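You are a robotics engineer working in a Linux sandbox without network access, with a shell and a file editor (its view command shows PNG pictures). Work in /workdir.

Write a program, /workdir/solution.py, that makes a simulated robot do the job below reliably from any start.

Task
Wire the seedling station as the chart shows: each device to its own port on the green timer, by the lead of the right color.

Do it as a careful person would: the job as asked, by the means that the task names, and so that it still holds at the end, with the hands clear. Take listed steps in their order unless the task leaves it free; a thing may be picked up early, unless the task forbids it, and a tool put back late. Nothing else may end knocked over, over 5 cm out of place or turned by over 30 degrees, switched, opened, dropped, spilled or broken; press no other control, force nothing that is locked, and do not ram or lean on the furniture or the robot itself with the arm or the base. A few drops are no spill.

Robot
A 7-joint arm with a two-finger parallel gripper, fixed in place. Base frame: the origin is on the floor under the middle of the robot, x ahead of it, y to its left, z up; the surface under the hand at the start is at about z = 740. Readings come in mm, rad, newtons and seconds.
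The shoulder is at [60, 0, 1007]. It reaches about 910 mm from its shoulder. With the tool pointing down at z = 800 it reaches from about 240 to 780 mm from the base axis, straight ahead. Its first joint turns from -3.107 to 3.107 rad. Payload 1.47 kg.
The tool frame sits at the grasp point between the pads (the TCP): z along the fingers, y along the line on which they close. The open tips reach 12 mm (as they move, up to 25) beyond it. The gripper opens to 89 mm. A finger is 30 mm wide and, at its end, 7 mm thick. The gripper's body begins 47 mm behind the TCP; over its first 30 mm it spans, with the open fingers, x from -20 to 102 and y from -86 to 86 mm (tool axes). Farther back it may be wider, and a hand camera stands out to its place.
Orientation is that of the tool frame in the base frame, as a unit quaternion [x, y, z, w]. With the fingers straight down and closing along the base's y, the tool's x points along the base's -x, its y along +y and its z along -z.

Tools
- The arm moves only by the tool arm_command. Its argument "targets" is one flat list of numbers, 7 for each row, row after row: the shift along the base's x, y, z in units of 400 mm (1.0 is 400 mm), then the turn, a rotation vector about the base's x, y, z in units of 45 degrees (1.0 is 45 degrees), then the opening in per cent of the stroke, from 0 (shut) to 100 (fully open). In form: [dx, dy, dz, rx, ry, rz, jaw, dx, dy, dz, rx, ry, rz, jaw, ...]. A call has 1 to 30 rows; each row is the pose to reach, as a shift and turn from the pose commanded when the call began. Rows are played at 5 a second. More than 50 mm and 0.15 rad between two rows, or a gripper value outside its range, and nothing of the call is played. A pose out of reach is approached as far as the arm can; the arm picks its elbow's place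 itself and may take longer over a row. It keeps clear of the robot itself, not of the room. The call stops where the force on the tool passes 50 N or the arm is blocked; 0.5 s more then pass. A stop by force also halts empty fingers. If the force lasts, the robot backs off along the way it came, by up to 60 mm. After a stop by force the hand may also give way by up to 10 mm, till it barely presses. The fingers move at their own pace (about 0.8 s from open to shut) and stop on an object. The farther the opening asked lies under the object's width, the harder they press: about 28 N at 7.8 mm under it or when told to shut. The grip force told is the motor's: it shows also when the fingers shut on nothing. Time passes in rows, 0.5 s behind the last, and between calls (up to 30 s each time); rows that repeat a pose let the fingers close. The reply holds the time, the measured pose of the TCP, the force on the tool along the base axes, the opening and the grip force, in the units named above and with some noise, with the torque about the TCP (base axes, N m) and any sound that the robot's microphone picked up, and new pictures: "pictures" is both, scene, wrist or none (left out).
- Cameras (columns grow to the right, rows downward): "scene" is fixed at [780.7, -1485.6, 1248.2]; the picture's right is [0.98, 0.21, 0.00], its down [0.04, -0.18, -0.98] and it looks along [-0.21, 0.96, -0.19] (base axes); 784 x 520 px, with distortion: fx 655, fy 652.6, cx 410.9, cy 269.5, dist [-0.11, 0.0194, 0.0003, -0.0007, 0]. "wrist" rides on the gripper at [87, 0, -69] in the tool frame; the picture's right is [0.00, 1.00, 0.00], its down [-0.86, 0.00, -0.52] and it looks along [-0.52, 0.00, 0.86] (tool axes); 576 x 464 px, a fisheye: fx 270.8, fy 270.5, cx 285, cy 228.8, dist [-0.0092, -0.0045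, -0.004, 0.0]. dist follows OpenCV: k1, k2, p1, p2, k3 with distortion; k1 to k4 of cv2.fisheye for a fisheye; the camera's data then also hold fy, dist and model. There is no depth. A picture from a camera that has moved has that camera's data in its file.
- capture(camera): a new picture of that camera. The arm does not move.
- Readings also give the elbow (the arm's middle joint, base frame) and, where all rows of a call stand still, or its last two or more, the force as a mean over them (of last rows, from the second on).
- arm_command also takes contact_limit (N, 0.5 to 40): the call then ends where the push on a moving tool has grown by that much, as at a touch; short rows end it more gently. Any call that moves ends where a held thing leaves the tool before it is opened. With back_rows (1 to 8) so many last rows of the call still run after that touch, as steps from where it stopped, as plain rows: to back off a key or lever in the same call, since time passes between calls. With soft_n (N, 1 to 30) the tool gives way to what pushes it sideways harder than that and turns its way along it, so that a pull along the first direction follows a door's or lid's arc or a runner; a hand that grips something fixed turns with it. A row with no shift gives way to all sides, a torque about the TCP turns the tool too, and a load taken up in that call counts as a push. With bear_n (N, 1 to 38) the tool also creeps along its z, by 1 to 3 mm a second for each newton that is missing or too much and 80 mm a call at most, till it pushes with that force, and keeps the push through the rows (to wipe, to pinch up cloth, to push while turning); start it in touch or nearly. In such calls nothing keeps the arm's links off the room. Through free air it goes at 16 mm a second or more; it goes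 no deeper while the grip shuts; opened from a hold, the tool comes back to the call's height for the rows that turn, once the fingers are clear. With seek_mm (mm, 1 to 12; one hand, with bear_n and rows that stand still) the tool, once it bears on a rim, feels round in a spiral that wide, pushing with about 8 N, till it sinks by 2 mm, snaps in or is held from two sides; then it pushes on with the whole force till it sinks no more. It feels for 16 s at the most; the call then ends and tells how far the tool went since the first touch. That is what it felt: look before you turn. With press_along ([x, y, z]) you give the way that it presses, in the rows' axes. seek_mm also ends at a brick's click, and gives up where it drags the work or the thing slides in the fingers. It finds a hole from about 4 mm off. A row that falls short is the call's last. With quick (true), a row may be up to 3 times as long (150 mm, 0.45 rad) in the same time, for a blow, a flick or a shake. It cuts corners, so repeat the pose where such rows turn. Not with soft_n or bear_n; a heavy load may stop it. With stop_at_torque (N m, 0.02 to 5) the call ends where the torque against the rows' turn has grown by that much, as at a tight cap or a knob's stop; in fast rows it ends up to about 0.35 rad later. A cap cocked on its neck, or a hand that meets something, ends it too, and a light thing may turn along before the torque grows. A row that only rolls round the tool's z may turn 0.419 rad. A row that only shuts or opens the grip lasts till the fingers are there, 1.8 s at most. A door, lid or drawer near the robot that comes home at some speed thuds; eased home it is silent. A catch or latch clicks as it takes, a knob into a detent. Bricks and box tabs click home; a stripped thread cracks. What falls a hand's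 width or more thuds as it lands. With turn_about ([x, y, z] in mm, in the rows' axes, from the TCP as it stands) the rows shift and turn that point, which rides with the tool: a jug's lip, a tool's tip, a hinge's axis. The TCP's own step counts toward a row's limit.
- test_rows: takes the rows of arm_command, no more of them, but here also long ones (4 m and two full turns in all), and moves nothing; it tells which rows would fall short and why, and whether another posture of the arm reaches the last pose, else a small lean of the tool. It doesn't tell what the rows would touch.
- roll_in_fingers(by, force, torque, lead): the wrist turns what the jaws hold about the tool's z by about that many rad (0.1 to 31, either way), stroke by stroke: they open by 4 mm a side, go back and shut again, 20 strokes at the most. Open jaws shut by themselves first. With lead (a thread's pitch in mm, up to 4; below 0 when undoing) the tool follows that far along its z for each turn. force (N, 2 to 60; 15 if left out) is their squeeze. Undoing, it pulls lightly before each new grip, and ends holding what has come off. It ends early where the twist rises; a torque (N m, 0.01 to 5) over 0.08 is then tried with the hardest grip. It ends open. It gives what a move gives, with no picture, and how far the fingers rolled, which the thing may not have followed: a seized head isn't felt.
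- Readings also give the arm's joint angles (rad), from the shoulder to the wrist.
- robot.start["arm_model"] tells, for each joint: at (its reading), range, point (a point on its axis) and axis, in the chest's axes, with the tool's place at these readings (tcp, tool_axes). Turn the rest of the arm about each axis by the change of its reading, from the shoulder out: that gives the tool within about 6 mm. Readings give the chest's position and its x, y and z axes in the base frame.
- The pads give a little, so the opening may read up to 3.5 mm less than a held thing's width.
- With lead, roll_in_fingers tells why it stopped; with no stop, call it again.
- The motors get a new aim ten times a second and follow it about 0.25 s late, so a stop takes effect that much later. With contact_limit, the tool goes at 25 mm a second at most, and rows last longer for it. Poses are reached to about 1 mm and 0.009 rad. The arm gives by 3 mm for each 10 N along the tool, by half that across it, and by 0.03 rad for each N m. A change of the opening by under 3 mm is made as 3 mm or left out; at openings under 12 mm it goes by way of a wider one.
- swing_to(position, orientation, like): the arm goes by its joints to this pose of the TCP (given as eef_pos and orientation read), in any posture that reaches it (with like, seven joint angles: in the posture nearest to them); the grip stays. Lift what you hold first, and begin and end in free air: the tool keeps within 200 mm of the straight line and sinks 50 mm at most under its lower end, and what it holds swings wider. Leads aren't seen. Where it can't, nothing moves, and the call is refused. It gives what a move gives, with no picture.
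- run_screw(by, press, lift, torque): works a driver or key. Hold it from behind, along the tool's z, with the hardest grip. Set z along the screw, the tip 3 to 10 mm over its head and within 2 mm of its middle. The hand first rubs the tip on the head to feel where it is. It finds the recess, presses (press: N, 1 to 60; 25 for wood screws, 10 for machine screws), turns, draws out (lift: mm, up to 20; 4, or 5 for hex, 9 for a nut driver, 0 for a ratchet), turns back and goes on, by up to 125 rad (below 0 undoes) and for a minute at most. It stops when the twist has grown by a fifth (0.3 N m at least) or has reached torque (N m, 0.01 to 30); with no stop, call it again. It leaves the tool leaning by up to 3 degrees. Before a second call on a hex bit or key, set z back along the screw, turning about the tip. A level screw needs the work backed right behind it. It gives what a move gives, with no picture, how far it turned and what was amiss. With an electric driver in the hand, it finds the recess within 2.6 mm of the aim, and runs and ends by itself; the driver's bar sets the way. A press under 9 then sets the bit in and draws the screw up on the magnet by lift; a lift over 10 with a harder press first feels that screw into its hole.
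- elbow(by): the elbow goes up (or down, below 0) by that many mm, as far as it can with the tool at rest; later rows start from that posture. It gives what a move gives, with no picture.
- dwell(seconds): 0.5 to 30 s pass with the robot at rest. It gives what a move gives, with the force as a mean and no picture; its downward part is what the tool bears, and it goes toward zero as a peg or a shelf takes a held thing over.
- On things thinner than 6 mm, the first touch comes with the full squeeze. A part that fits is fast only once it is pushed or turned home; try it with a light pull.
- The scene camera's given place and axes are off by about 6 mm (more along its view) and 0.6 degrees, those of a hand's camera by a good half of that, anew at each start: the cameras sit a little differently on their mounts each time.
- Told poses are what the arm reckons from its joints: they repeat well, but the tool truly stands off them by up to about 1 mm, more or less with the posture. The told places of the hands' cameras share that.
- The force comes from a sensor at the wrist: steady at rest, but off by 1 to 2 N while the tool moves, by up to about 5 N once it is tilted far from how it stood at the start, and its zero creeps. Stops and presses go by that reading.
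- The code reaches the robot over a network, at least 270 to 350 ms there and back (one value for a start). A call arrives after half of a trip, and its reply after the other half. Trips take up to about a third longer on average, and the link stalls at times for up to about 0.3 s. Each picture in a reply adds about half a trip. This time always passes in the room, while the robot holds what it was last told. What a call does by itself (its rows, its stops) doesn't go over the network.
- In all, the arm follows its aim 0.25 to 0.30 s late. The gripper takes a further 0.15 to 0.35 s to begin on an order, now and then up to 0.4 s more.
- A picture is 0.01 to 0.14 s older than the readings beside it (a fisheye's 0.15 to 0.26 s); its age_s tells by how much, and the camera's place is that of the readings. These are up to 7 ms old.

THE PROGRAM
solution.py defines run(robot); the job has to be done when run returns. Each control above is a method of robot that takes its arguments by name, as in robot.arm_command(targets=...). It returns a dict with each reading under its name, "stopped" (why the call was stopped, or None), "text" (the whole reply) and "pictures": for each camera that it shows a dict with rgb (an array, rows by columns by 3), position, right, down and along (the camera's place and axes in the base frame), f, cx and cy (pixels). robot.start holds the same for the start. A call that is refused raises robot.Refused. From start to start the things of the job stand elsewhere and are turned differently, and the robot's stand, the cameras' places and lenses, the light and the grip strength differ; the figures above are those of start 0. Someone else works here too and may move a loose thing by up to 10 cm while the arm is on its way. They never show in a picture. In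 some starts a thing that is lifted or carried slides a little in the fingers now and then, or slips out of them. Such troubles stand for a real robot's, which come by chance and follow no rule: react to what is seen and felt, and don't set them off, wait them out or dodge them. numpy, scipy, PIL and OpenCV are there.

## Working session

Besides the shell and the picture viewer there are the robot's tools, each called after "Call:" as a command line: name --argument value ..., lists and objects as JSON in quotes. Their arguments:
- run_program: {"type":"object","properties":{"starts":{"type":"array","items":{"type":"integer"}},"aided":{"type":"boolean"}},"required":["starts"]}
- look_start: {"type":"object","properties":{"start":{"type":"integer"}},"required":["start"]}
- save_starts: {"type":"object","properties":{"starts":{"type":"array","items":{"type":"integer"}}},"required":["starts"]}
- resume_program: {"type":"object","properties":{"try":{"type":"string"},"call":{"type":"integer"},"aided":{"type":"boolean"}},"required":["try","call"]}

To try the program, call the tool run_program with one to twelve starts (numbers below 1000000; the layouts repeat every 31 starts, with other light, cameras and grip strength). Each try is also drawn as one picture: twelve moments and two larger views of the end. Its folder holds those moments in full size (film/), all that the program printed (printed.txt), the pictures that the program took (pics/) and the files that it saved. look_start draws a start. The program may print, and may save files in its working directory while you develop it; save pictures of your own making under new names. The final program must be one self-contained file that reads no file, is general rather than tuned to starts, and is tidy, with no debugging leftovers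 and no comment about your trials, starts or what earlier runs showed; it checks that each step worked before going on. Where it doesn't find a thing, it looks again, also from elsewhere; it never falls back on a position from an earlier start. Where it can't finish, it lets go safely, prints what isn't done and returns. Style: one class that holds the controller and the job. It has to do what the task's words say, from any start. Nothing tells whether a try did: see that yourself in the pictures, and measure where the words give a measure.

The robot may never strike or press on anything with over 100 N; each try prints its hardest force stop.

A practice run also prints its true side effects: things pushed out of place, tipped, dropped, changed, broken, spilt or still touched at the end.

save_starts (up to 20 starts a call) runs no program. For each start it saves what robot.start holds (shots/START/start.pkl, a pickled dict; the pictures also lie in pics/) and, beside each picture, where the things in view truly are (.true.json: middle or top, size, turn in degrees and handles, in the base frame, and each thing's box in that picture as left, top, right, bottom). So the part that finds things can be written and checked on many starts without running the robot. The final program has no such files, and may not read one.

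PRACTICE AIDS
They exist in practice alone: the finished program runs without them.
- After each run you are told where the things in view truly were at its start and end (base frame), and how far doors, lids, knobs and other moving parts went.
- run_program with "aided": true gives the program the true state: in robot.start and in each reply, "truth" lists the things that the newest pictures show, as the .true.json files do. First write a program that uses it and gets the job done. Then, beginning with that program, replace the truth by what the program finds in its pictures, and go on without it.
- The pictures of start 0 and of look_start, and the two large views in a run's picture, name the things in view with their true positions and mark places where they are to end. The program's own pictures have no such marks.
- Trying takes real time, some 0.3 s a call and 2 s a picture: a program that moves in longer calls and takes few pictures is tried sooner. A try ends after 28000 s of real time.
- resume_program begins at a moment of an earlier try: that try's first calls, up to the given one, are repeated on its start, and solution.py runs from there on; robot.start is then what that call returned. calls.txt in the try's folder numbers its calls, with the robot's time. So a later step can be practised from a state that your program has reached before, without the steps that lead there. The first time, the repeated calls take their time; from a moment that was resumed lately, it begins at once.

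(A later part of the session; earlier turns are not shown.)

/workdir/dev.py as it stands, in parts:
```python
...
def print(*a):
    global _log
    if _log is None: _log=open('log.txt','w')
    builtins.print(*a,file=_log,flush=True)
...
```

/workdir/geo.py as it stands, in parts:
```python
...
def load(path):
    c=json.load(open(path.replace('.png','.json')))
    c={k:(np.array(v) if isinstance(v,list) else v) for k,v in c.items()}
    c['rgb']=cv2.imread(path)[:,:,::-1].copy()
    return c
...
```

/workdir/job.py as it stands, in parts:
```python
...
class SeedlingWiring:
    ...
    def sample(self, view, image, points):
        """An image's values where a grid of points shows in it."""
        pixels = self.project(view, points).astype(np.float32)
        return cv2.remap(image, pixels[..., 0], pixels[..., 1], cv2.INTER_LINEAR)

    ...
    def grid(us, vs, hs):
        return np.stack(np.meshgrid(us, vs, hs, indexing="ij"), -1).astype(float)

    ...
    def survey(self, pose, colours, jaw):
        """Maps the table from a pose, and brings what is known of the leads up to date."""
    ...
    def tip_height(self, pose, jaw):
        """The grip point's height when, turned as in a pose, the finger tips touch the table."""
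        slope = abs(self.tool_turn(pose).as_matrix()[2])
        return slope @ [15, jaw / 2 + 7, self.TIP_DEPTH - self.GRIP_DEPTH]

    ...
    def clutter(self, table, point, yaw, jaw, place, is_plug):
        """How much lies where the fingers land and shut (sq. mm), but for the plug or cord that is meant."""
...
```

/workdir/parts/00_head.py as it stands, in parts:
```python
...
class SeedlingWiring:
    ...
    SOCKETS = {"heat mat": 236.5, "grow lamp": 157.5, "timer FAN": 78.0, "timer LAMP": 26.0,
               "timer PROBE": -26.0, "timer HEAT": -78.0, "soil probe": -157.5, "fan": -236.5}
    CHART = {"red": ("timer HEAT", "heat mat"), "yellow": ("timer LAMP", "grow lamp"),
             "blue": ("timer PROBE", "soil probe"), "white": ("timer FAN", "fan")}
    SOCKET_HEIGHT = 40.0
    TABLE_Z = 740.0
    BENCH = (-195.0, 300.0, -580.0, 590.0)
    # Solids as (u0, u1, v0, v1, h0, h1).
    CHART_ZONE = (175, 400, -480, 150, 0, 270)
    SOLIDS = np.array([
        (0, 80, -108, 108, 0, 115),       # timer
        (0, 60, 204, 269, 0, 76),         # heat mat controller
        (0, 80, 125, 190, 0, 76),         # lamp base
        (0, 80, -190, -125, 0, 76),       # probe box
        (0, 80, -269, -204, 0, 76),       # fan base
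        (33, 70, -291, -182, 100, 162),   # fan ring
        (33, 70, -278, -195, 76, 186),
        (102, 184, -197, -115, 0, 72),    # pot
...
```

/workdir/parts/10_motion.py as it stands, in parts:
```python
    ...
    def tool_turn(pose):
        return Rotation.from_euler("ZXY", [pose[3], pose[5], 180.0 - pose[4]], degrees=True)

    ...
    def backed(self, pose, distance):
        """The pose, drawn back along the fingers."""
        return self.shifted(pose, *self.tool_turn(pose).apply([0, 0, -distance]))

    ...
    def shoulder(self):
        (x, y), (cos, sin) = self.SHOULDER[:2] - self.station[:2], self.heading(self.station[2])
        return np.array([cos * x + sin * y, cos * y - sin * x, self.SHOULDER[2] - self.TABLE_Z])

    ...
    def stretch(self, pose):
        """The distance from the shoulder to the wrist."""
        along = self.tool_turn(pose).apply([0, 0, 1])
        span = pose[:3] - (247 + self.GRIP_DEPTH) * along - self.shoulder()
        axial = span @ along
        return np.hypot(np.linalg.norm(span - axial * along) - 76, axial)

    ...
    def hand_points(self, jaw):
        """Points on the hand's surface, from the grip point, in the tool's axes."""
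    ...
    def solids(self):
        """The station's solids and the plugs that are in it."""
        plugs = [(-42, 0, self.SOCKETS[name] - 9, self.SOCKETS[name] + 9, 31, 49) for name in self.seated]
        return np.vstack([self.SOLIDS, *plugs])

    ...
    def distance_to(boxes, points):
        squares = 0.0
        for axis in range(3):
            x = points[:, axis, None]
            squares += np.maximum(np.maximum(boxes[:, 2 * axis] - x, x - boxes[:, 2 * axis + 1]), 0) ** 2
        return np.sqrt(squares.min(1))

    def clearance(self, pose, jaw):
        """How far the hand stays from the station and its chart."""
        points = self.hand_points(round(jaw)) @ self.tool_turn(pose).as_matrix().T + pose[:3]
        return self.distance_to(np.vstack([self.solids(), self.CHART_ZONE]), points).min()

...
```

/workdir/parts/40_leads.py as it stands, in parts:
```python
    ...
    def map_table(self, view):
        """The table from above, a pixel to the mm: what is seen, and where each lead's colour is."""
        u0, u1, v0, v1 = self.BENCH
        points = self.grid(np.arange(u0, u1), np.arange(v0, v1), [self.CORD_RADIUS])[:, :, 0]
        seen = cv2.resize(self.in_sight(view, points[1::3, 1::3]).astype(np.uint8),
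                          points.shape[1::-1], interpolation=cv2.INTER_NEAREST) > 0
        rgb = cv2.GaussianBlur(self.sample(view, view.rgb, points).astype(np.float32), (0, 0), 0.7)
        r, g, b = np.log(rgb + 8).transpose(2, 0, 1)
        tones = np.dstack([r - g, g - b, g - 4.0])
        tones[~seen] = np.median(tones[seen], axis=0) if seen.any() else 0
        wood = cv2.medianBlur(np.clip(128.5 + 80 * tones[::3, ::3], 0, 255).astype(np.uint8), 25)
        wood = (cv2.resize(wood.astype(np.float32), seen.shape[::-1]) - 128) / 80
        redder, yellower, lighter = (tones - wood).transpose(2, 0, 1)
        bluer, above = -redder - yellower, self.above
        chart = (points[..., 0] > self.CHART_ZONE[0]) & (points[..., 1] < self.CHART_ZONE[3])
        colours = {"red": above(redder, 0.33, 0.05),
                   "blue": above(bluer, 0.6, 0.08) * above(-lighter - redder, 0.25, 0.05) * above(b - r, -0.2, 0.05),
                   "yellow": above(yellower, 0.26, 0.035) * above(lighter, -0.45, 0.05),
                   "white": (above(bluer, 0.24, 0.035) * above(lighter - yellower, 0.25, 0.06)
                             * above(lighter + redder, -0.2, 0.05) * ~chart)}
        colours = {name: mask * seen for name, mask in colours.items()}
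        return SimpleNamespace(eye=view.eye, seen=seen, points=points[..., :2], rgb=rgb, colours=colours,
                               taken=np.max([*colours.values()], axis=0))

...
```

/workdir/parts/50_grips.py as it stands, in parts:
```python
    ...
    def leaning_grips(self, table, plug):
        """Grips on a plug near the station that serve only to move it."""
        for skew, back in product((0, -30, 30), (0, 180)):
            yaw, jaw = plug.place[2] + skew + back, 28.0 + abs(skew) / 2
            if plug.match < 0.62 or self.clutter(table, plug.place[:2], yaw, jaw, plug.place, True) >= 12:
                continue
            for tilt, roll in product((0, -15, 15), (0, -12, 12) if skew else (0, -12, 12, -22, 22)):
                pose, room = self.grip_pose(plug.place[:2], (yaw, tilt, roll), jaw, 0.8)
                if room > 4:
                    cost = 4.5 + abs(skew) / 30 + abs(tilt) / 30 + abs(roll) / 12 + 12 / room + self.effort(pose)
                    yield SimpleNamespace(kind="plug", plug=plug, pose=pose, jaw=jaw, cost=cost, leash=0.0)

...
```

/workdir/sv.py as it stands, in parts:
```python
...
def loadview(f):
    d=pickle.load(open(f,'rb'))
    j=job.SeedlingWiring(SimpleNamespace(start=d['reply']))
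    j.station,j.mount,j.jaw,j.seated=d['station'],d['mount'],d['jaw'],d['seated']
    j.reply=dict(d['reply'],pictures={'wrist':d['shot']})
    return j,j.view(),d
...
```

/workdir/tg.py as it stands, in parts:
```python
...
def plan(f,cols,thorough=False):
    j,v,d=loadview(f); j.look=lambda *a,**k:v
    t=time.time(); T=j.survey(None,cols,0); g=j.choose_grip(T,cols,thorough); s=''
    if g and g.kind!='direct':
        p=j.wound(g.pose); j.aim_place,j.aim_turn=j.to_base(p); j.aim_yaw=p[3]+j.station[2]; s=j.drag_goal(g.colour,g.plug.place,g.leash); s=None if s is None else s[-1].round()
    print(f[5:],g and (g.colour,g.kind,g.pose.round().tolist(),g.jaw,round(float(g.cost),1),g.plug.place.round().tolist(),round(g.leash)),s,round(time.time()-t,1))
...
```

```bash
cd /workdir && cat parts/70_job.py parts/99_tail.py; echo ------; cat dev.py; echo -----; cat tg.py; echo ----; cat sv.py show.py br.sh build.sh
```

```text
    # ------------------------------------------------------------------ the job

    def open_leads(self):
        """The leads to work on: one that is half plugged in, else all that are not begun."""
        begun, rest = ([colour for colour in self.CHART if self.loose_ends(colour) == n] for n in (1, 2))
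        return begun or sorted(rest, key=lambda colour: -self.SOCKETS[self.CHART[colour][0]] * self.aim()[1])

    def work(self):
        if not self.find_station():
            print("Not done: the station was not found.")
            return
        for _ in range(30):
            colours = self.open_leads()
            grip = colours and self.find_grip(colours)
            if not grip:
                break
            if not self.take(grip):
                self.failures.append(grip.pose[:2])
                self.let_go(grip.jaw)
            elif grip.kind == "direct":
                self.plug_in(grip.colour)
            elif not self.draw_out(grip.colour, grip.plug.place, grip.leash):
                self.failures.append(grip.pose[:2])
            self.cords[grip.colour] = np.zeros((0, 2))
        for v in (160, 0, -160):
            self.look(self.pulled_in([-40, v, 140, self.bearing([-40, v]) + 22, 0, 0]), jaw=self.STROKE)
        print(self.seated)

def run(robot):
    SeedlingWiring(robot).work()
------
import pickle, time, builtins, numpy as np
_log=None
def print(*a):
    global _log
    if _log is None: _log=open('log.txt','w')
    builtins.print(*a,file=_log,flush=True)
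class Spy:
    """Logs each call of the robot."""
    def __init__(s,robot):
        s._r=robot; s.start=robot.start; s.Refused=robot.Refused; s.n=0; s.log=[]
    def __getattr__(s,name):
        f=getattr(s._r,name)
        def g(**k):
            o=f(**k); s.n+=1
            extra=[l for l in o['text'].split('\n') if not l.startswith(('chest','elbow','joints allow','t:','eef_pos','orientation','force','mean force','torque','opening','finger_force','joint angles'))]
            job=getattr(s,'job',None)
            if 'eef_pos' in o and job is not None:
                from scipy.spatial.transform import Rotation
                m=job.to_pose(np.array(o['eef_pos']),Rotation.from_quat(o['orientation'])); m[3]=job.wrap(m[3])
                F=job.station_frame()[1].inv().apply(o.get('mean force',o['force']))
                if o.get('pictures') and o.get('truth'):
                    org,fr=job.station_frame()
                    extra.append('TRUE '+' '.join(f"{t['name'][0]}{np.round(fr.inv().apply(np.array(t['centre'])-org)).astype(int).tolist()}/{job.wrap(t['yaw']+90-job.station[2]):.0f}/{t.get('tilt')}".replace(' ','') for t in o['truth'] if t['name'].endswith('plug')))
                print(f"  #{s.n} {name[:4]} t={o['t']} at={m.round(1).tolist()} F={F.round(1).tolist()} w={o['opening']} q137={o['joint angles'][0]:.1f},{o['joint angles'][2]:.1f},{o['joint angles'][6]:.1f}",'PIC' if o.get('pictures') else '',' | '.join(x[:250] for x in extra))
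            else: print(f'  #{s.n} {name}',o['text'][:300])
            return o
        return g
def instrument(cls):
    import sys; sys.modules[cls.__module__].print=print
    class Dev(cls):
        def __init__(s,robot):
            spy=Spy(robot); super().__init__(spy); spy.job=s; s._seen=set(); s._keep=[]
        def view(s,shot=None,station=None,mount=None):
            v=super().view(shot,station,mount)
            if station is None and id(v.shot) not in s._seen:
                s._seen.add(id(v.shot)); s._keep.append(v.shot)
                d=dict(shot=v.shot,station=s.station.copy(),mount=s.mount.copy(),jaw=s.jaw,truth=s.reply.get('truth'),seated=dict(s.seated),pose=s.measured(),reply={k:x for k,x in s.reply.items() if k!='pictures'})
                pickle.dump(d,open(f'view_{s.robot.n:03d}.pkl','wb'))
            return v
        def choose_grip(s,table,colours,*a,**k):
            t=time.process_time(); g=super().choose_grip(table,colours,*a,**k)
            print('GRIP',colours,'->',g and (g.colour,g.kind,g.pose.round(1).tolist(),g.jaw,'cost %.2f'%g.cost,'plug',g.plug.place.round(1).tolist(),'m %.2f s %.2f'%(g.plug.match,g.plug.sure)),'cpu %.1f'%(time.process_time()-t)); return g
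        def drag_goal(s,*a,**k):
            t=time.process_time(); g=super().drag_goal(*a,**k); print('DRAG',a[1].round().tolist(),round(a[2]),None if g is None else np.round(g[-1],1).tolist(),'cpu %.1f'%(time.process_time()-t)); return g
    def wrap(name):
        f=getattr(cls,name)
        def g(s,*a,**k):
            print('>>',name); r=f(s,*a,**k); print('<<',name,r if isinstance(r,(bool,np.bool_,str,list,dict)) else ''); return r
        setattr(Dev,name,g)
    for n in ('find_station','take','plug_in','push_home','draw_out','set_down','inspect','reseat'):
        if hasattr(cls,n): wrap(n)
    return Dev
-----
import glob,numpy as np,time,sys
from sv import loadview
def plan(f,cols,thorough=False):
    j,v,d=loadview(f); j.look=lambda *a,**k:v
    t=time.time(); T=j.survey(None,cols,0); g=j.choose_grip(T,cols,thorough); s=''
    if g and g.kind!='direct':
        p=j.wound(g.pose); j.aim_place,j.aim_turn=j.to_base(p); j.aim_yaw=p[3]+j.station[2]; s=j.drag_goal(g.colour,g.plug.place,g.leash); s=None if s is None else s[-1].round()
    print(f[5:],g and (g.colour,g.kind,g.pose.round().tolist(),g.jaw,round(float(g.cost),1),g.plug.place.round().tolist(),round(g.leash)),s,round(time.time()-t,1))
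if __name__=='__main__':
  for D in sorted(glob.glob('runs/00[78]*')):
    for f in sorted(glob.glob(D+'/view*'))[-4::2]:
        plan(f,['red','blue','yellow','white'])
        plan(f,['red']) if loadview(f)[1].eye[1]<0 else None
  plan('runs/009_start0/view_067.pkl',['red']); plan('runs/009_start4/view_048.pkl',['red'])
----
import pickle,glob,sys,numpy as np,cv2,job
from types import SimpleNamespace
def loadview(f):
    d=pickle.load(open(f,'rb'))
    j=job.SeedlingWiring(SimpleNamespace(start=d['reply']))
    j.station,j.mount,j.jaw,j.seated=d['station'],d['mount'],d['jaw'],d['seated']
    j.reply=dict(d['reply'],pictures={'wrist':d['shot']})
    return j,j.view(),d
if __name__=='__main__':
    ims=[]
    for D in sorted(glob.glob('runs/00[78]*')):
        fs=sorted(glob.glob(D+'/view*'))
        for f in (fs[-4],fs[-2]):
            j,v,d=loadview(f)
            s=np.sign(v.eye[1]); vs=np.arange(640,180,-1.6) if s>0 else np.arange(-180,-640,-1.6)
            im=j.sample(v,v.rgb,j.grid(np.arange(290,-240,-1.6),vs,[8])[:,:,0])[:,:,::-1].copy()
            cv2.putText(im,D.split('start')[1],(3,18),0,.6,(0,255,255),1); ims.append(im)
    cv2.imwrite('v/a.jpg',np.vstack([np.hstack(ims[i:i+8]) for i in range(0,32,8)]))
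import sys,numpy as np,cv2
from sv import loadview
from tp import draw
ims=[]
for f in sys.argv[1:]:
    j,v,d=loadview(f); T=j.map_table(v)
    P=[p for c in j.CHART for p in j.find_plugs(T,c)]
    c=int(np.clip(j.BENCH[3]-v.eye[1],280,j.BENCH[3]-j.BENCH[2]-280))
    a,b=[x[:,c-280:c+280] for x in draw(j,T,P)]
    w=cv2.resize(v.rgb[::-1,::-1,::-1],(614,495))
    im=np.hstack([w,a,b]).copy(); cv2.putText(im,f[5:],(3,18),0,.6,(0,255,255),1); ims.append(im)
cv2.imwrite('v/a.jpg',np.vstack(ims))
# brief log
for d in "$@"; do echo "== $d"; sed -n '/<< find_station/,$p' $d/log.txt | awk '/^  #/{last=$1" "$3; if($0~/stopped|out of reach|heard/ && $0!~/heard: snap/ && !inpush) {s=$0; sub(/q137=[^ ]*/,"",s); sub(/TRUE.*/,"",s); print substr(s,1,190)}; next} /^>> push_home/{inpush=1} /^<< push_home/{inpush=0} /^>>/{next} /^<< (take|push_home) True/{next} /^<< set_down/{next} {sub(/cpu.*/,""); gsub(/\047/,""); print last, substr($0,1,170)}'; done
cd /workdir; cat parts/*.py > job.py
```

```bash
cd /workdir && sh build.sh && python show.py runs/009_start0/view_067.pkl runs/009_start4/view_048.pkl && cat tp.py cs.py
```

```text
import glob,numpy as np,cv2,time,sys
from sv import loadview
from cs import truth
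COL={'red':(0,0,255),'blue':(255,80,0),'yellow':(0,255,255),'white':(255,255,255)}
def draw(j,T,plugs=(),crop=True):
    im=(T.rgb[:,:,::-1]*0.0).astype(np.float32); im[T.seen]=50
    for c,m in T.colours.items(): im=im*(1-m[...,None])+m[...,None]*np.array(COL[c])
    im=im.astype(np.uint8); raw=T.rgb[:,:,::-1].astype(np.uint8)
    for p in plugs:
        d=j.outline(T.eye,p.place,T.points); im[abs(d)<.5]=(0,255,0)
    both=[x[::-1,::-1] for x in (raw,im)]
    return both
if __name__=='__main__':
  res=[];ims=[];t0=time.time()
  for D in sorted(glob.glob('runs/00[78]*')):
    for k,f in enumerate(sorted(glob.glob(D+'/view*'))[-4:]):
        j,v,d=loadview(f); T=j.map_table(v); tr=truth(j,d); allp=[]
        for c in j.CHART:
            P=j.find_plugs(T,c); allp+=P; used=set()
            for p in P:
                cand=[(np.hypot(*(t[1][:2]-p.place[:2])),i) for i,t in enumerate(tr) if t[0]==c]
                if cand and min(cand)[0]<15:
                    t=tr[min(cand)[1]]; used.add(min(cand)[1]); e=p.place[:2]-t[1][:2]; a=j.heading(t[2])
                    r=[e@a,e@[-a[1],a[0]],j.wrap(p.place[2]-t[2]),p.match,p.sure,p.tail]; res.append(r)
                    if abs(r[0])> 4 or abs(r[1])>4 or abs(r[2])>8 or p.match<.7: print('BAD',f,c,np.round(r,2),t[1].round())
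                else: print('FALSE',f,c,p.place.round(),round(p.match,2),round(p.tail,2))
            for i,t in enumerate(tr):
                if t[0]==c and i not in used and j.in_sight(v,t[1][None])[0]: print('MISS',f,c,t[1].round())
        if k%2==0:
            s=slice(0,400) if v.eye[1]>0 else slice(-400,None)
            im=draw(j,T,allp)[1][:,s].copy(); cv2.putText(im,D.split('start')[1],(3,18),0,.6,(0,255,255),1); ims.append(cv2.resize(im,None,fx=.7,fy=.7,interpolation=cv2.INTER_AREA))
  res=np.array(res); print(len(res),time.time()-t0)
  for q in (0,5,50,95,100): print(q,np.percentile(res,q,axis=0))
  cv2.imwrite('v/a.jpg',np.vstack([np.hstack(ims[i:i+8]) for i in range(0,32,8)]))
import glob,numpy as np,cv2
from sv import loadview
np.set_printoptions(precision=2,suppress=True,linewidth=200)
def truth(j,d,kind='plug'):
    o,fr=j.station_frame(); out=[]
    for t in d['truth'] or []:
        if t['name'].endswith(kind):
            p=fr.inv().apply(np.array(t.get('centre',t.get('center')))-o); out.append((t['name'].split()[0],p,j.wrap(t['yaw']+90-j.station[2])))
    return out
if __name__=='__main__':
  R={c:[] for c in ['red','blue','yellow','white']}
  first=True
  for D in sorted(glob.glob('runs/00[78]*')):
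    for f in sorted(glob.glob(D+'/view*'))[-4:]:
        j,v,d=loadview(f)
        if first: print(d['truth'][:4]); first=False
        for c,p,y in truth(j,d):
            px=j.project(v,p)
            if not(10<px[0]<566 and 10<px[1]<454): continue
            col=np.median(j.sample(v,v.rgb,j.grid(p[0]+np.arange(-4,5),p[1]+np.arange(-4,5),[8])[:,:,0]).reshape(-1,3),0)
            bg=np.median(j.sample(v,v.rgb,j.grid(p[0]+np.arange(-30,31),p[1]+np.arange(-30,31),[8])[:,:,0]).reshape(-1,3),0)
            dd=np.log(col+8)-np.log(bg+8)
            R[c].append((D[-2:],col,bg,dd))
  for c in R:
    print(c)
    A=np.array([r[3] for r in R[c]]); F=np.c_[A[:,0]-A[:,1],A[:,1]-A[:,2],A.mean(1),A]
    for q in (0,5,15,50,85,95,100): print(q,np.percentile(F,q,axis=0))
    for r in R[c][::9]: print('   ',*r)
```

View /workdir/v/a.jpg

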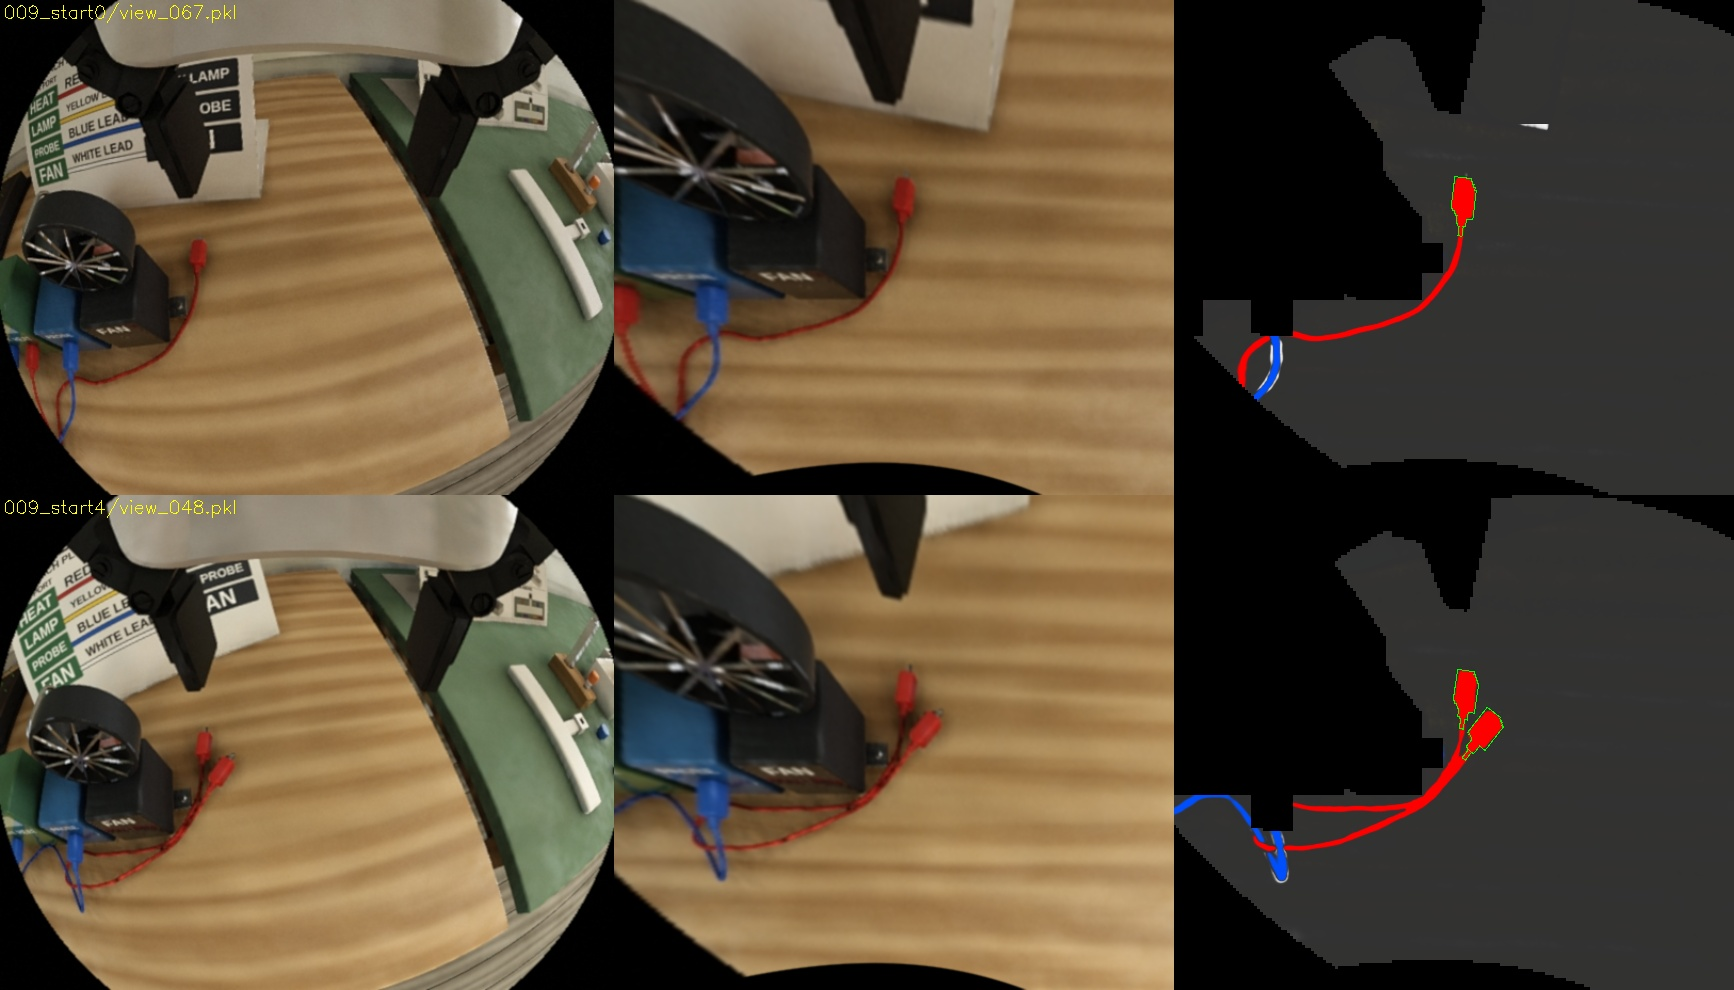

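```bash
cd /workdir && cat > t1.py <<'E'
import numpy as np
from itertools import product
from sv import loadview
np.set_printoptions(precision=1,suppress=True,linewidth=200)
for f in ['runs/009_start0/view_067.pkl','runs/009_start4/view_048.pkl']:
    j,v,d=loadview(f); j.look=lambda *a,**k:v
    T=j.survey(None,['red'],0)
    print(f,j.shoulder())
    for p in j.plugs['red']:
        print(p)
        for skew,back in product((0,-30,30),(0,180)):
            yaw,jaw=p.place[2]+skew+back,28+abs(skew)/2
            print(' skew',skew,back,'clutter',j.clutter(T,p.place[:2],yaw,jaw,p.place,True))
            for tilt in (-25,-15,0,15,25):
                s=''
                for roll in (-30,-22,-12,0,12,22,30):
                    pose=np.r_[p.place[:2],0,yaw,tilt,roll]; pose[2]=j.tip_height(pose,jaw)+.8
                    way=(pose,j.backed(pose,30),j.backed(pose,60))
                    s+=' %4.0f/%3.0f'%(min(j.clearance(w,jaw) for w in way),j.stretch(pose))
                print('   ',tilt,s)
            if skew==0 and back==180: break
E
python t1.py
```

```text
runs/009_start0/view_067.pkl [-497.3  -72.2  267. ]
namespace(place=array([  96.6, -312.5,   -7. ]), match=np.float64(0.8456345349288926), sure=np.float64(0.3177670497266485), tail=np.float64(0.999467674125524), fresh=True)
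 skew 0 0 clutter 0
    -25     0/664    0/666    0/671    0/681    0/696    0/710    0/723
    -15     0/615    0/617    0/623    0/634    0/650    0/666    0/680
    0     0/544    0/546    0/553    0/565    0/582    3/599   14/614
    15     0/480    0/483    0/489    0/501    0/517    0/534    2/548
    25     0/446    0/448    0/454    0/465    0/479    0/495    0/508
 skew 0 180 clutter 0
    -25     0/508    0/495    0/479    0/465    0/454    0/448    0/446
    -15     1/548    0/534    0/517    0/501    0/489    0/483    0/480
    0     0/614    0/599    0/582    0/565    0/553    0/546    0/544
    15     0/680    0/666    0/650    0/634    0/623    0/617    0/615
    25     0/723    0/710    0/696    0/681    0/671    0/666    0/664
runs/009_start4/view_048.pkl [-497.5  -71.8  267. ]
namespace(place=array([  98.6, -314.6,  351.6]), match=np.float64(0.8127149772906964), sure=np.float64(0.29404958528640057), tail=np.float64(0.9956606075649005), fresh=True)
 skew 0 0 clutter 13
    -25     0/669    0/671    0/676    0/685    0/698    0/712    0/724
    -15     0/621    0/623    0/628    0/638    0/653    0/668    0/681
    0     0/550    0/551    0/557    0/568    0/583    4/599   17/614
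    15     0/485    0/487    0/493    0/503    0/519    0/534    3/548
    25     0/450    0/452    0/457    0/467    0/481    0/495    0/508
 skew 0 180 clutter 13
    -25     0/508    0/495    0/481    0/467    0/457    0/452    0/450
    -15     0/548    0/534    0/519    0/503    0/493    0/487    0/485
    0     0/614    0/599    0/583    0/568    0/557    0/551    0/550
    15     0/681    0/668    0/653    0/638    0/628    0/623    0/621
    25     0/724    0/712    0/698    0/685    0/676    0/671    0/669
namespace(place=array([  61.8, -334. ,  322. ]), match=np.float64(0.7589003471439364), sure=np.float64(0.34089613016577247), tail=np.float64(0.9996330170694102), fresh=True)
 skew 0 0 clutter 17
    -25     0/697    0/685    0/672    0/659    0/651   12/647   34/646
    -15     0/654    0/641    0/626    0/612   11/603   21/599   26/598
    0     0/586    0/572    0/557    0/542    0/532    8/527   17/527
    15     0/521    0/507    0/492    0/477    0/467    0/463    9/462
    25     0/481    0/468    0/454    0/441    0/432    0/428    0/426
 skew 0 180 clutter 17
    -25     0/426    0/428    0/432    0/441    0/454    0/468    0/481
    -15     9/462    0/463    0/467    0/477    0/492    0/507    0/521
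    0    17/527    8/527    0/532    0/542    0/557    0/572    0/586
    15    22/598   18/599    4/603    0/612    0/626    0/641    0/654
    25     5/646    0/647    0/651    0/659    0/672    0/685    0/697
```

```bash
cd /workdir && cat > t1.py <<'E'
import numpy as np
from itertools import product
from sv import loadview
np.set_printoptions(precision=1,suppress=True,linewidth=200)
for f in ['runs/009_start0/view_067.pkl']:
    j,v,d=loadview(f); j.look=lambda *a,**k:v
    T=j.survey(None,['red'],0)
    print(f,j.shoulder())
    for p in j.plugs['red']:
        print(p)
        for skew,back in product((-50,-30,30,50),(0,180)):
            yaw,jaw=p.place[2]+skew+back,28+abs(skew)/2
            print(' skew',skew,back,'clutter',j.clutter(T,p.place[:2],yaw,jaw,p.place,True))
            for tilt in (-30,-15,0,15,30):
                s=''
                for roll in (-22,-12,0,12,22):
                    pose=np.r_[p.place[:2],0,yaw,tilt,roll]; pose[2]=j.tip_height(pose,jaw)+.8
                    way=(pose,j.backed(pose,30),j.backed(pose,60))
                    c=min(j.clearance(w,jaw) for w in way)
                    s+=' %4.0f/%3.0f'%(c,j.stretch(pose))
                if any(int(x.split('/')[0])>0 for x in s.split()): print('   ',tilt,s)
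E
python t1.py; grep -m3 TRUE runs/009_start0/log.txt | cut -c1-400; ls runs/009_start0/film | head -20; ls v
```

```text
runs/009_start0/view_067.pkl [-497.3  -72.2  267. ]
namespace(place=array([  96.6, -312.5,   -7. ]), match=np.float64(0.8456345349288926), sure=np.float64(0.3177670497266485), tail=np.float64(0.999467674125524), fresh=True)
 skew -50 0 clutter 0
 skew -50 180 clutter 0
    15     7/577    4/597    0/625    0/657    0/686
 skew -30 0 clutter 0
 skew -30 180 clutter 0
 skew 30 0 clutter 0
 skew 30 180 clutter 0
 skew 50 0 clutter 0
    30     0/449    0/479    0/522    0/568    1/607
 skew 50 180 clutter 0
  #1 arm_ t=2.8 at=[-99.9, 60.5, 170.1, 350.0, 5.0] F=[0.4, 0.2, -0.2] w=88.9 q3/7=-0.047,-2.567 PIC TRUE r[108,-318,8]/3/90 r[110,-366,8]/3/90 y[120,327,8]/-21/90 b[73,-464,8]/29/90 b[95,-506,8]/29/90 w[99,457,8]/6/90 w[101,411,8]/5/90
  #2 arm_ t=5.1 at=[-90.5, 30.2, 95.1, 345.0, 10.1] F=[0.4, -0.1, -0.3] w=88.9 q3/7=-0.059,-2.45 PIC TRUE r[101,-317,8]/3/90 r[102,-364,8]/3/90 b[66,-462,8]/29/90 b[88,-505,8]/29/90 w[92,458,8]/6/90 w[94,412,8]/5/90
  #3 arm_ t=7.9 at=[-89.9, 169.4, 79.5, 355.2, 10.0] F=[0.1, 0.3, -0.2] w=88.9 q3/7=0.103,-2.307 PIC TRUE r[101,-312,8]/3/90 r[103,-360,8]/3/90 y[111,333,8]/-21/90 b[66,-458,8]/29/90 b[89,-500,8]/29/90 w[89,463,8]/6/90 w[91,417,8]/5/90
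00_0s.png
01_18s.png
02_33s.png
03_74s.png
04_86s.png
05_125s.png
06_141s.png
07_184s.png
08_205s.png
09_247s.png
10_283s.png
11_326s.png
a.jpg
a.png
b.jpg
w0.jpg
w12.jpg
w24.jpg
```

```bash
cd /workdir && python - <<'E'
import json,glob
for k in (0,1,4):
    f=sorted(glob.glob(f'shots/{k}/pics/*scene*.true.json'))[0]
    d=json.load(open(f))
    for t in (d if isinstance(d,list) else d.get('things',d)):
        if 'plug' not in t['name']: print(k,{a:b for a,b in t.items() if a not in('box',)})
    break
E
ls shots/0 shots/0/pics
```

```text
0 {'name': 'red lead', 'centre': [569.0, 125.0, 742.0], 'corners': [[673.0, 205.0, 748.0], [637.0, 237.0, 748.0], [481.0, 56.0, 742.0], [510.0, 28.0, 742.0]], 'top_z': 748.0}
0 {'name': 'yellow lead', 'centre': [107.0, 658.0, 744.0], 'corners': [[181.0, 706.0, 748.0], [33.0, 656.0, 745.0], [44.0, 623.0, 747.0], [199.0, 666.0, 748.0]], 'top_z': 748.0}
0 {'name': 'blue lead', 'centre': [724.0, 12.0, 743.0], 'corners': [[771.0, 90.0, 748.0], [725.0, 104.0, 748.0], [688.0, -50.0, 742.0], [725.0, -60.0, 742.0]], 'top_z': 748.0}
0 {'name': 'white lead', 'centre': [18.0, 657.0, 743.0], 'corners': [[113.0, 743.0, 748.0], [80.0, 773.0, 748.0], [-62.0, 580.0, 742.0], [-37.0, 561.0, 742.0]], 'top_z': 748.0}
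shots/0:
pics
start.pkl

shots/0/pics:
000_scene.json
000_scene.png
000_scene.true.json
000_wrist.json
000_wrist.png
000_wrist.true.json
```

View /workdir/runs/009_start0/film/08_205s.png

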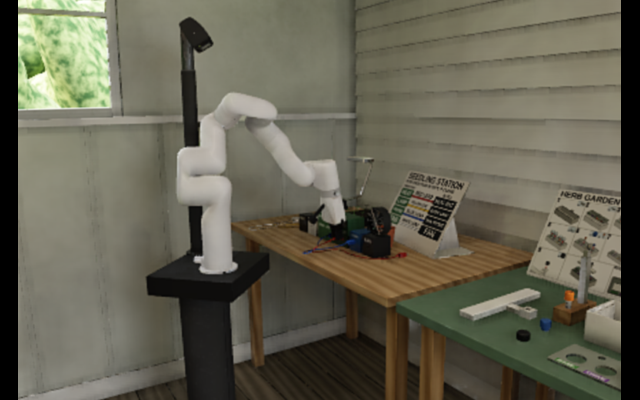

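```bash
cd /workdir && cat > t2.py <<'E'
import glob,numpy as np,cv2
from sv import loadview
ims=[]
for D in sorted(glob.glob('runs/00[78]*')):
    fs=sorted(glob.glob(D+'/view*'))
    for f in fs[-4::2]:
        j,v,d=loadview(f)
        if v.eye[1]>0: continue
        us=np.arange(400,0,-1.5); vs=np.arange(-50,-600,-1.5)
        im=j.sample(v,v.rgb,j.grid(us,vs,[0])[:,:,0])[:,:,::-1].copy()
        for u in (175,225): r=int((400-u)/1.5); im[r,::4]=(0,0,255)
        for w in (-300,-400,-480): c=int((-50-w)/1.5); im[::4,c]=(255,0,0)
        cv2.putText(im,D.split('start')[1],(3,18),0,.6,(0,255,255),1); ims.append(im)
cv2.imwrite('v/a.jpg',np.vstack([np.hstack(ims[i:i+4]) for i in range(0,16,4)]))
E
python t2.py
```

```text
(no output)
```

View /workdir/v/a.jpg

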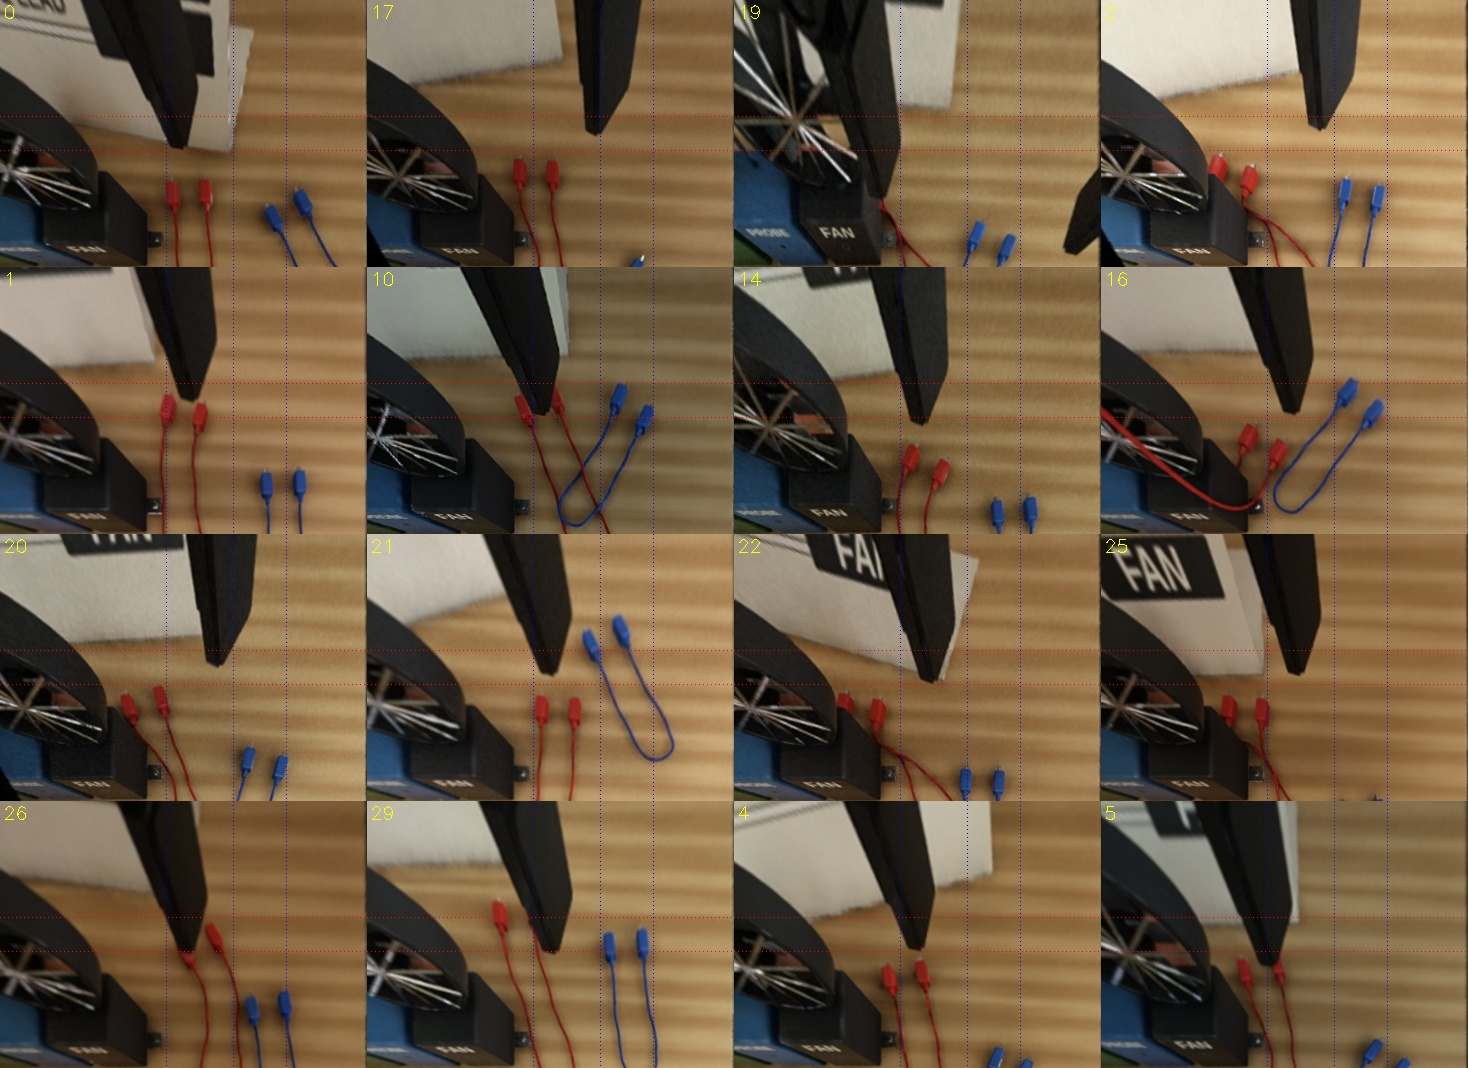

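```bash
cd /workdir && python - <<'E'
import re
p='parts/00_head.py'; s=open(p).read()
s=s.replace("    CHART_ZONE = (175, 400, -480, 150, 0, 270)\n","    CHART_ZONE = np.array([(172 + 0.3 * h, 400, -460, 150, h, h + 40) for h in range(0, 280, 40)])\n")
open(p,'w').write(s)
p='parts/40_leads.py'; s=open(p).read()
s=s.replace("(points[..., 0] > self.CHART_ZONE[0]) & (points[..., 1] < self.CHART_ZONE[3])","(points[..., 0] > self.CHART_ZONE[0, 0]) & (points[..., 1] < self.CHART_ZONE[0, 3])")
open(p,'w').write(s)
p='parts/50_grips.py'; s=open(p).read()
s=s.replace("product((0, -30, 30), (0, 180)):\n            yaw, jaw","product((0, -25, 25, -50, 50), (0, 180)):\n            yaw, jaw")
s=s.replace("product((0, -15, 15), (0, -12, 12) if skew else (0, -12, 12, -22, 22))","product((0, -12, 12, -24, 24), (0, -12, 12) if skew else (0, -12, 12, -22, 22))")
open(p,'w').write(s)
E
sh build.sh; python t1.py | head -40; python - <<'E'
from tg import plan
plan('runs/009_start0/view_067.pkl',['red']); plan('runs/009_start4/view_048.pkl',['red'])
plan('runs/009_start0/view_067.pkl',['red'],True); plan('runs/009_start4/view_048.pkl',['red'],True)
E
```

```text
runs/009_start0/view_067.pkl [-497.3  -72.2  267. ]
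namespace(place=array([  96.6, -312.5,   -7. ]), match=np.float64(0.8456345349288926), sure=np.float64(0.3177670497266485), tail=np.float64(0.999467674125524), fresh=True)
 skew -50 0 clutter 0
 skew -50 180 clutter 0
    15     7/577    4/597    3/625    0/657    0/686
 skew -30 0 clutter 0
    -30     0/732    0/718    0/704    0/695    5/690
 skew -30 180 clutter 0
 skew 30 0 clutter 0
 skew 30 180 clutter 0
 skew 50 0 clutter 0
    30     0/449    0/479    0/522    0/568    1/607
 skew 50 180 clutter 0
    -30     1/607    0/568    0/522    0/479    0/449
009_start0/view_067.pkl None  0.6
009_start4/view_048.pkl None  0.9
009_start0/view_067.pkl None  0.6
009_start4/view_048.pkl None  0.8
```

```bash
cd /workdir && cat > t1.py <<'E'
import numpy as np
from itertools import product
from sv import loadview
np.set_printoptions(precision=0,suppress=True,linewidth=200)
j,v,d=loadview('runs/009_start0/view_067.pkl')
P=np.array([96.6,-312.5])
for turn,jaw in (((-7,-12,12),28),((-7,-15,22),28),((-7,0,22),28),((-37,-15,12),40),((173,12,-12),28),((43,24,12),50),((123,24,0),50),((123,15,-12),50)):
    pose=np.r_[P,0,turn]; pose[2]=j.tip_height(pose,jaw)+.8
    print(turn,j.stretch(pose))
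    for b in (0,30,60):
        q=j.backed(pose,b)
        L=j.hand_points(jaw); pts=L@j.tool_turn(q).as_matrix().T+q[:3]
        B=np.vstack([j.solids(),j.CHART_ZONE])
        ds=np.array([j.distance_to(B[i:i+1],pts) for i in range(len(B))]); i,k=np.unravel_index(ds.argmin(),ds.shape)
        print('   ',b,ds.min().round(),B[i],L[k]+[0,0,20.5],pts[k])
E
python t1.py
```

```text
(-7, -12, 12) 636.5182186787105
    0 12.0 [  33.   70. -291. -182.  100.  162.] [ 79.  20. -47.] [  34. -302.   97.]
    30 14.0 [ 208.  400. -460.  150.  120.  160.] [ -66.   22. -116.] [ 194. -334.  163.]
    60 16.0 [ 208.  400. -460.  150.  120.  160.] [-66.  22. -92.] [ 195. -335.  169.]
(-7, -15, 22) 666.1921896310782
    0 7.0 [ 196.  400. -460.  150.   80.  120.] [ -66.    0. -116.] [ 190. -367.  123.]
    30 8.0 [ 196.  400. -460.  150.   80.  120.] [-66. -22. -92.] [ 188. -390.  120.]
    60 9.0 [ 208.  400. -460.  150.  120.  160.] [-66.  22. -92.] [ 200. -361.  163.]
(-7, 0, 22) 598.5278974700616
    0 3.0 [  33.   70. -291. -182.  100.  162.] [ 38.  52. -70.] [  61. -294.  116.]
    30 13.0 [  33.   70. -291. -182.  100.  162.] [ 16.  59. -37.] [  83. -289.  116.]
    60 15.0 [  33.   70. -291. -182.  100.  162.] [ 16.  59. -37.] [  82. -300.  144.]
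(-37, -15, 12) 623.3499167187073
    0 0.0 [  33.   70. -291. -182.  100.  162.] [ 79.  20. -89.] [  55. -289.  142.]
    30 0.0 [  33.   70. -291. -182.  100.  162.] [ 79.  20. -47.] [  54. -285.  131.]
    60 3.0 [  33.   70. -291. -182.  100.  162.] [103.  20. -47.] [  37. -282.  165.]
(173, 12, -12) 636.5182186787102
    0 0.0 [ 184.  400. -460.  150.   40.   80.] [ 79. -20. -47.] [ 188. -314.   65.]
    30 0.0 [ 196.  400. -460.  150.   80.  120.] [ 79. -20. -68.] [ 197. -326.  114.]
    60 0.0 [ 196.  400. -460.  150.   80.  120.] [ 79.   0. -47.] [ 197. -347.  119.]
(43, 24, 12) 576.2579379091939
    0 0.0 [  33.   70. -291. -182.  100.  162.] [-16.  70. -60.] [  48. -287.  110.]
    30 0.0 [  33.   70. -291. -182.  100.  162.] [-16.  70. -39.] [  46. -291.  119.]
    60 12.0 [  33.   70. -291. -182.  100.  162.] [-16.  70. -39.] [  41. -303.  146.]
(123, 24, 0) 661.5497948040808
    0 0.0 [ 172.  400. -460.  150.    0.   40.] [103. -20. -47.] [ 180. -404.   31.]
    30 0.0 [ 184.  400. -460.  150.   40.   80.] [103. -20. -68.] [ 191. -421.   77.]
    60 0.0 [ 196.  400. -460.  150.   80.  120.] [103. -20. -68.] [ 198. -431.  105.]
(123, 15, -12) 596.6730234294529
    0 4.0 [  33.   70. -291. -182.  100.  162.] [-66. -22. -92.] [  74. -286.  143.]
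    30 11.0 [  33.   70. -291. -182.  100.  162.] [-66. -22. -92.] [  73. -296.  171.]
    60 28.0 [ 196.  400. -460.  150.   80.  120.] [103. -20. -47.] [ 168. -424.  114.]
```

```bash
cd /workdir && python - <<'E'
import cv2,glob,numpy as np
ims=[]
for k in (0,3,7,12):
    im=cv2.imread(f'shots/{k}/pics/000_scene.png')
    import json,pickle
    d=pickle.load(open(f'shots/{k}/start.pkl','rb')); s=d['pictures']['scene']
    p=np.array(d['eef_pos'])+[0,0,80]-s['position']; x,y,z=[p@np.array(s[a]) for a in('right','down','along')]
    r2=(x*x+y*y)/z/z; g=1+s['dist'][0]*r2+s['dist'][1]*r2*r2
    c,r=int(s['cx']+s['f']*g*x/z),int(s['cy']+s['f']*g*y/z)
    ims.append(cv2.resize(im[max(0,r-60):max(0,r-60)+120,max(0,c-50):max(0,c-50)+100],None,fx=4,fy=4,interpolation=cv2.INTER_CUBIC))
cv2.imwrite('v/a.jpg',np.hstack(ims))
E
```

```text
(no output)
```

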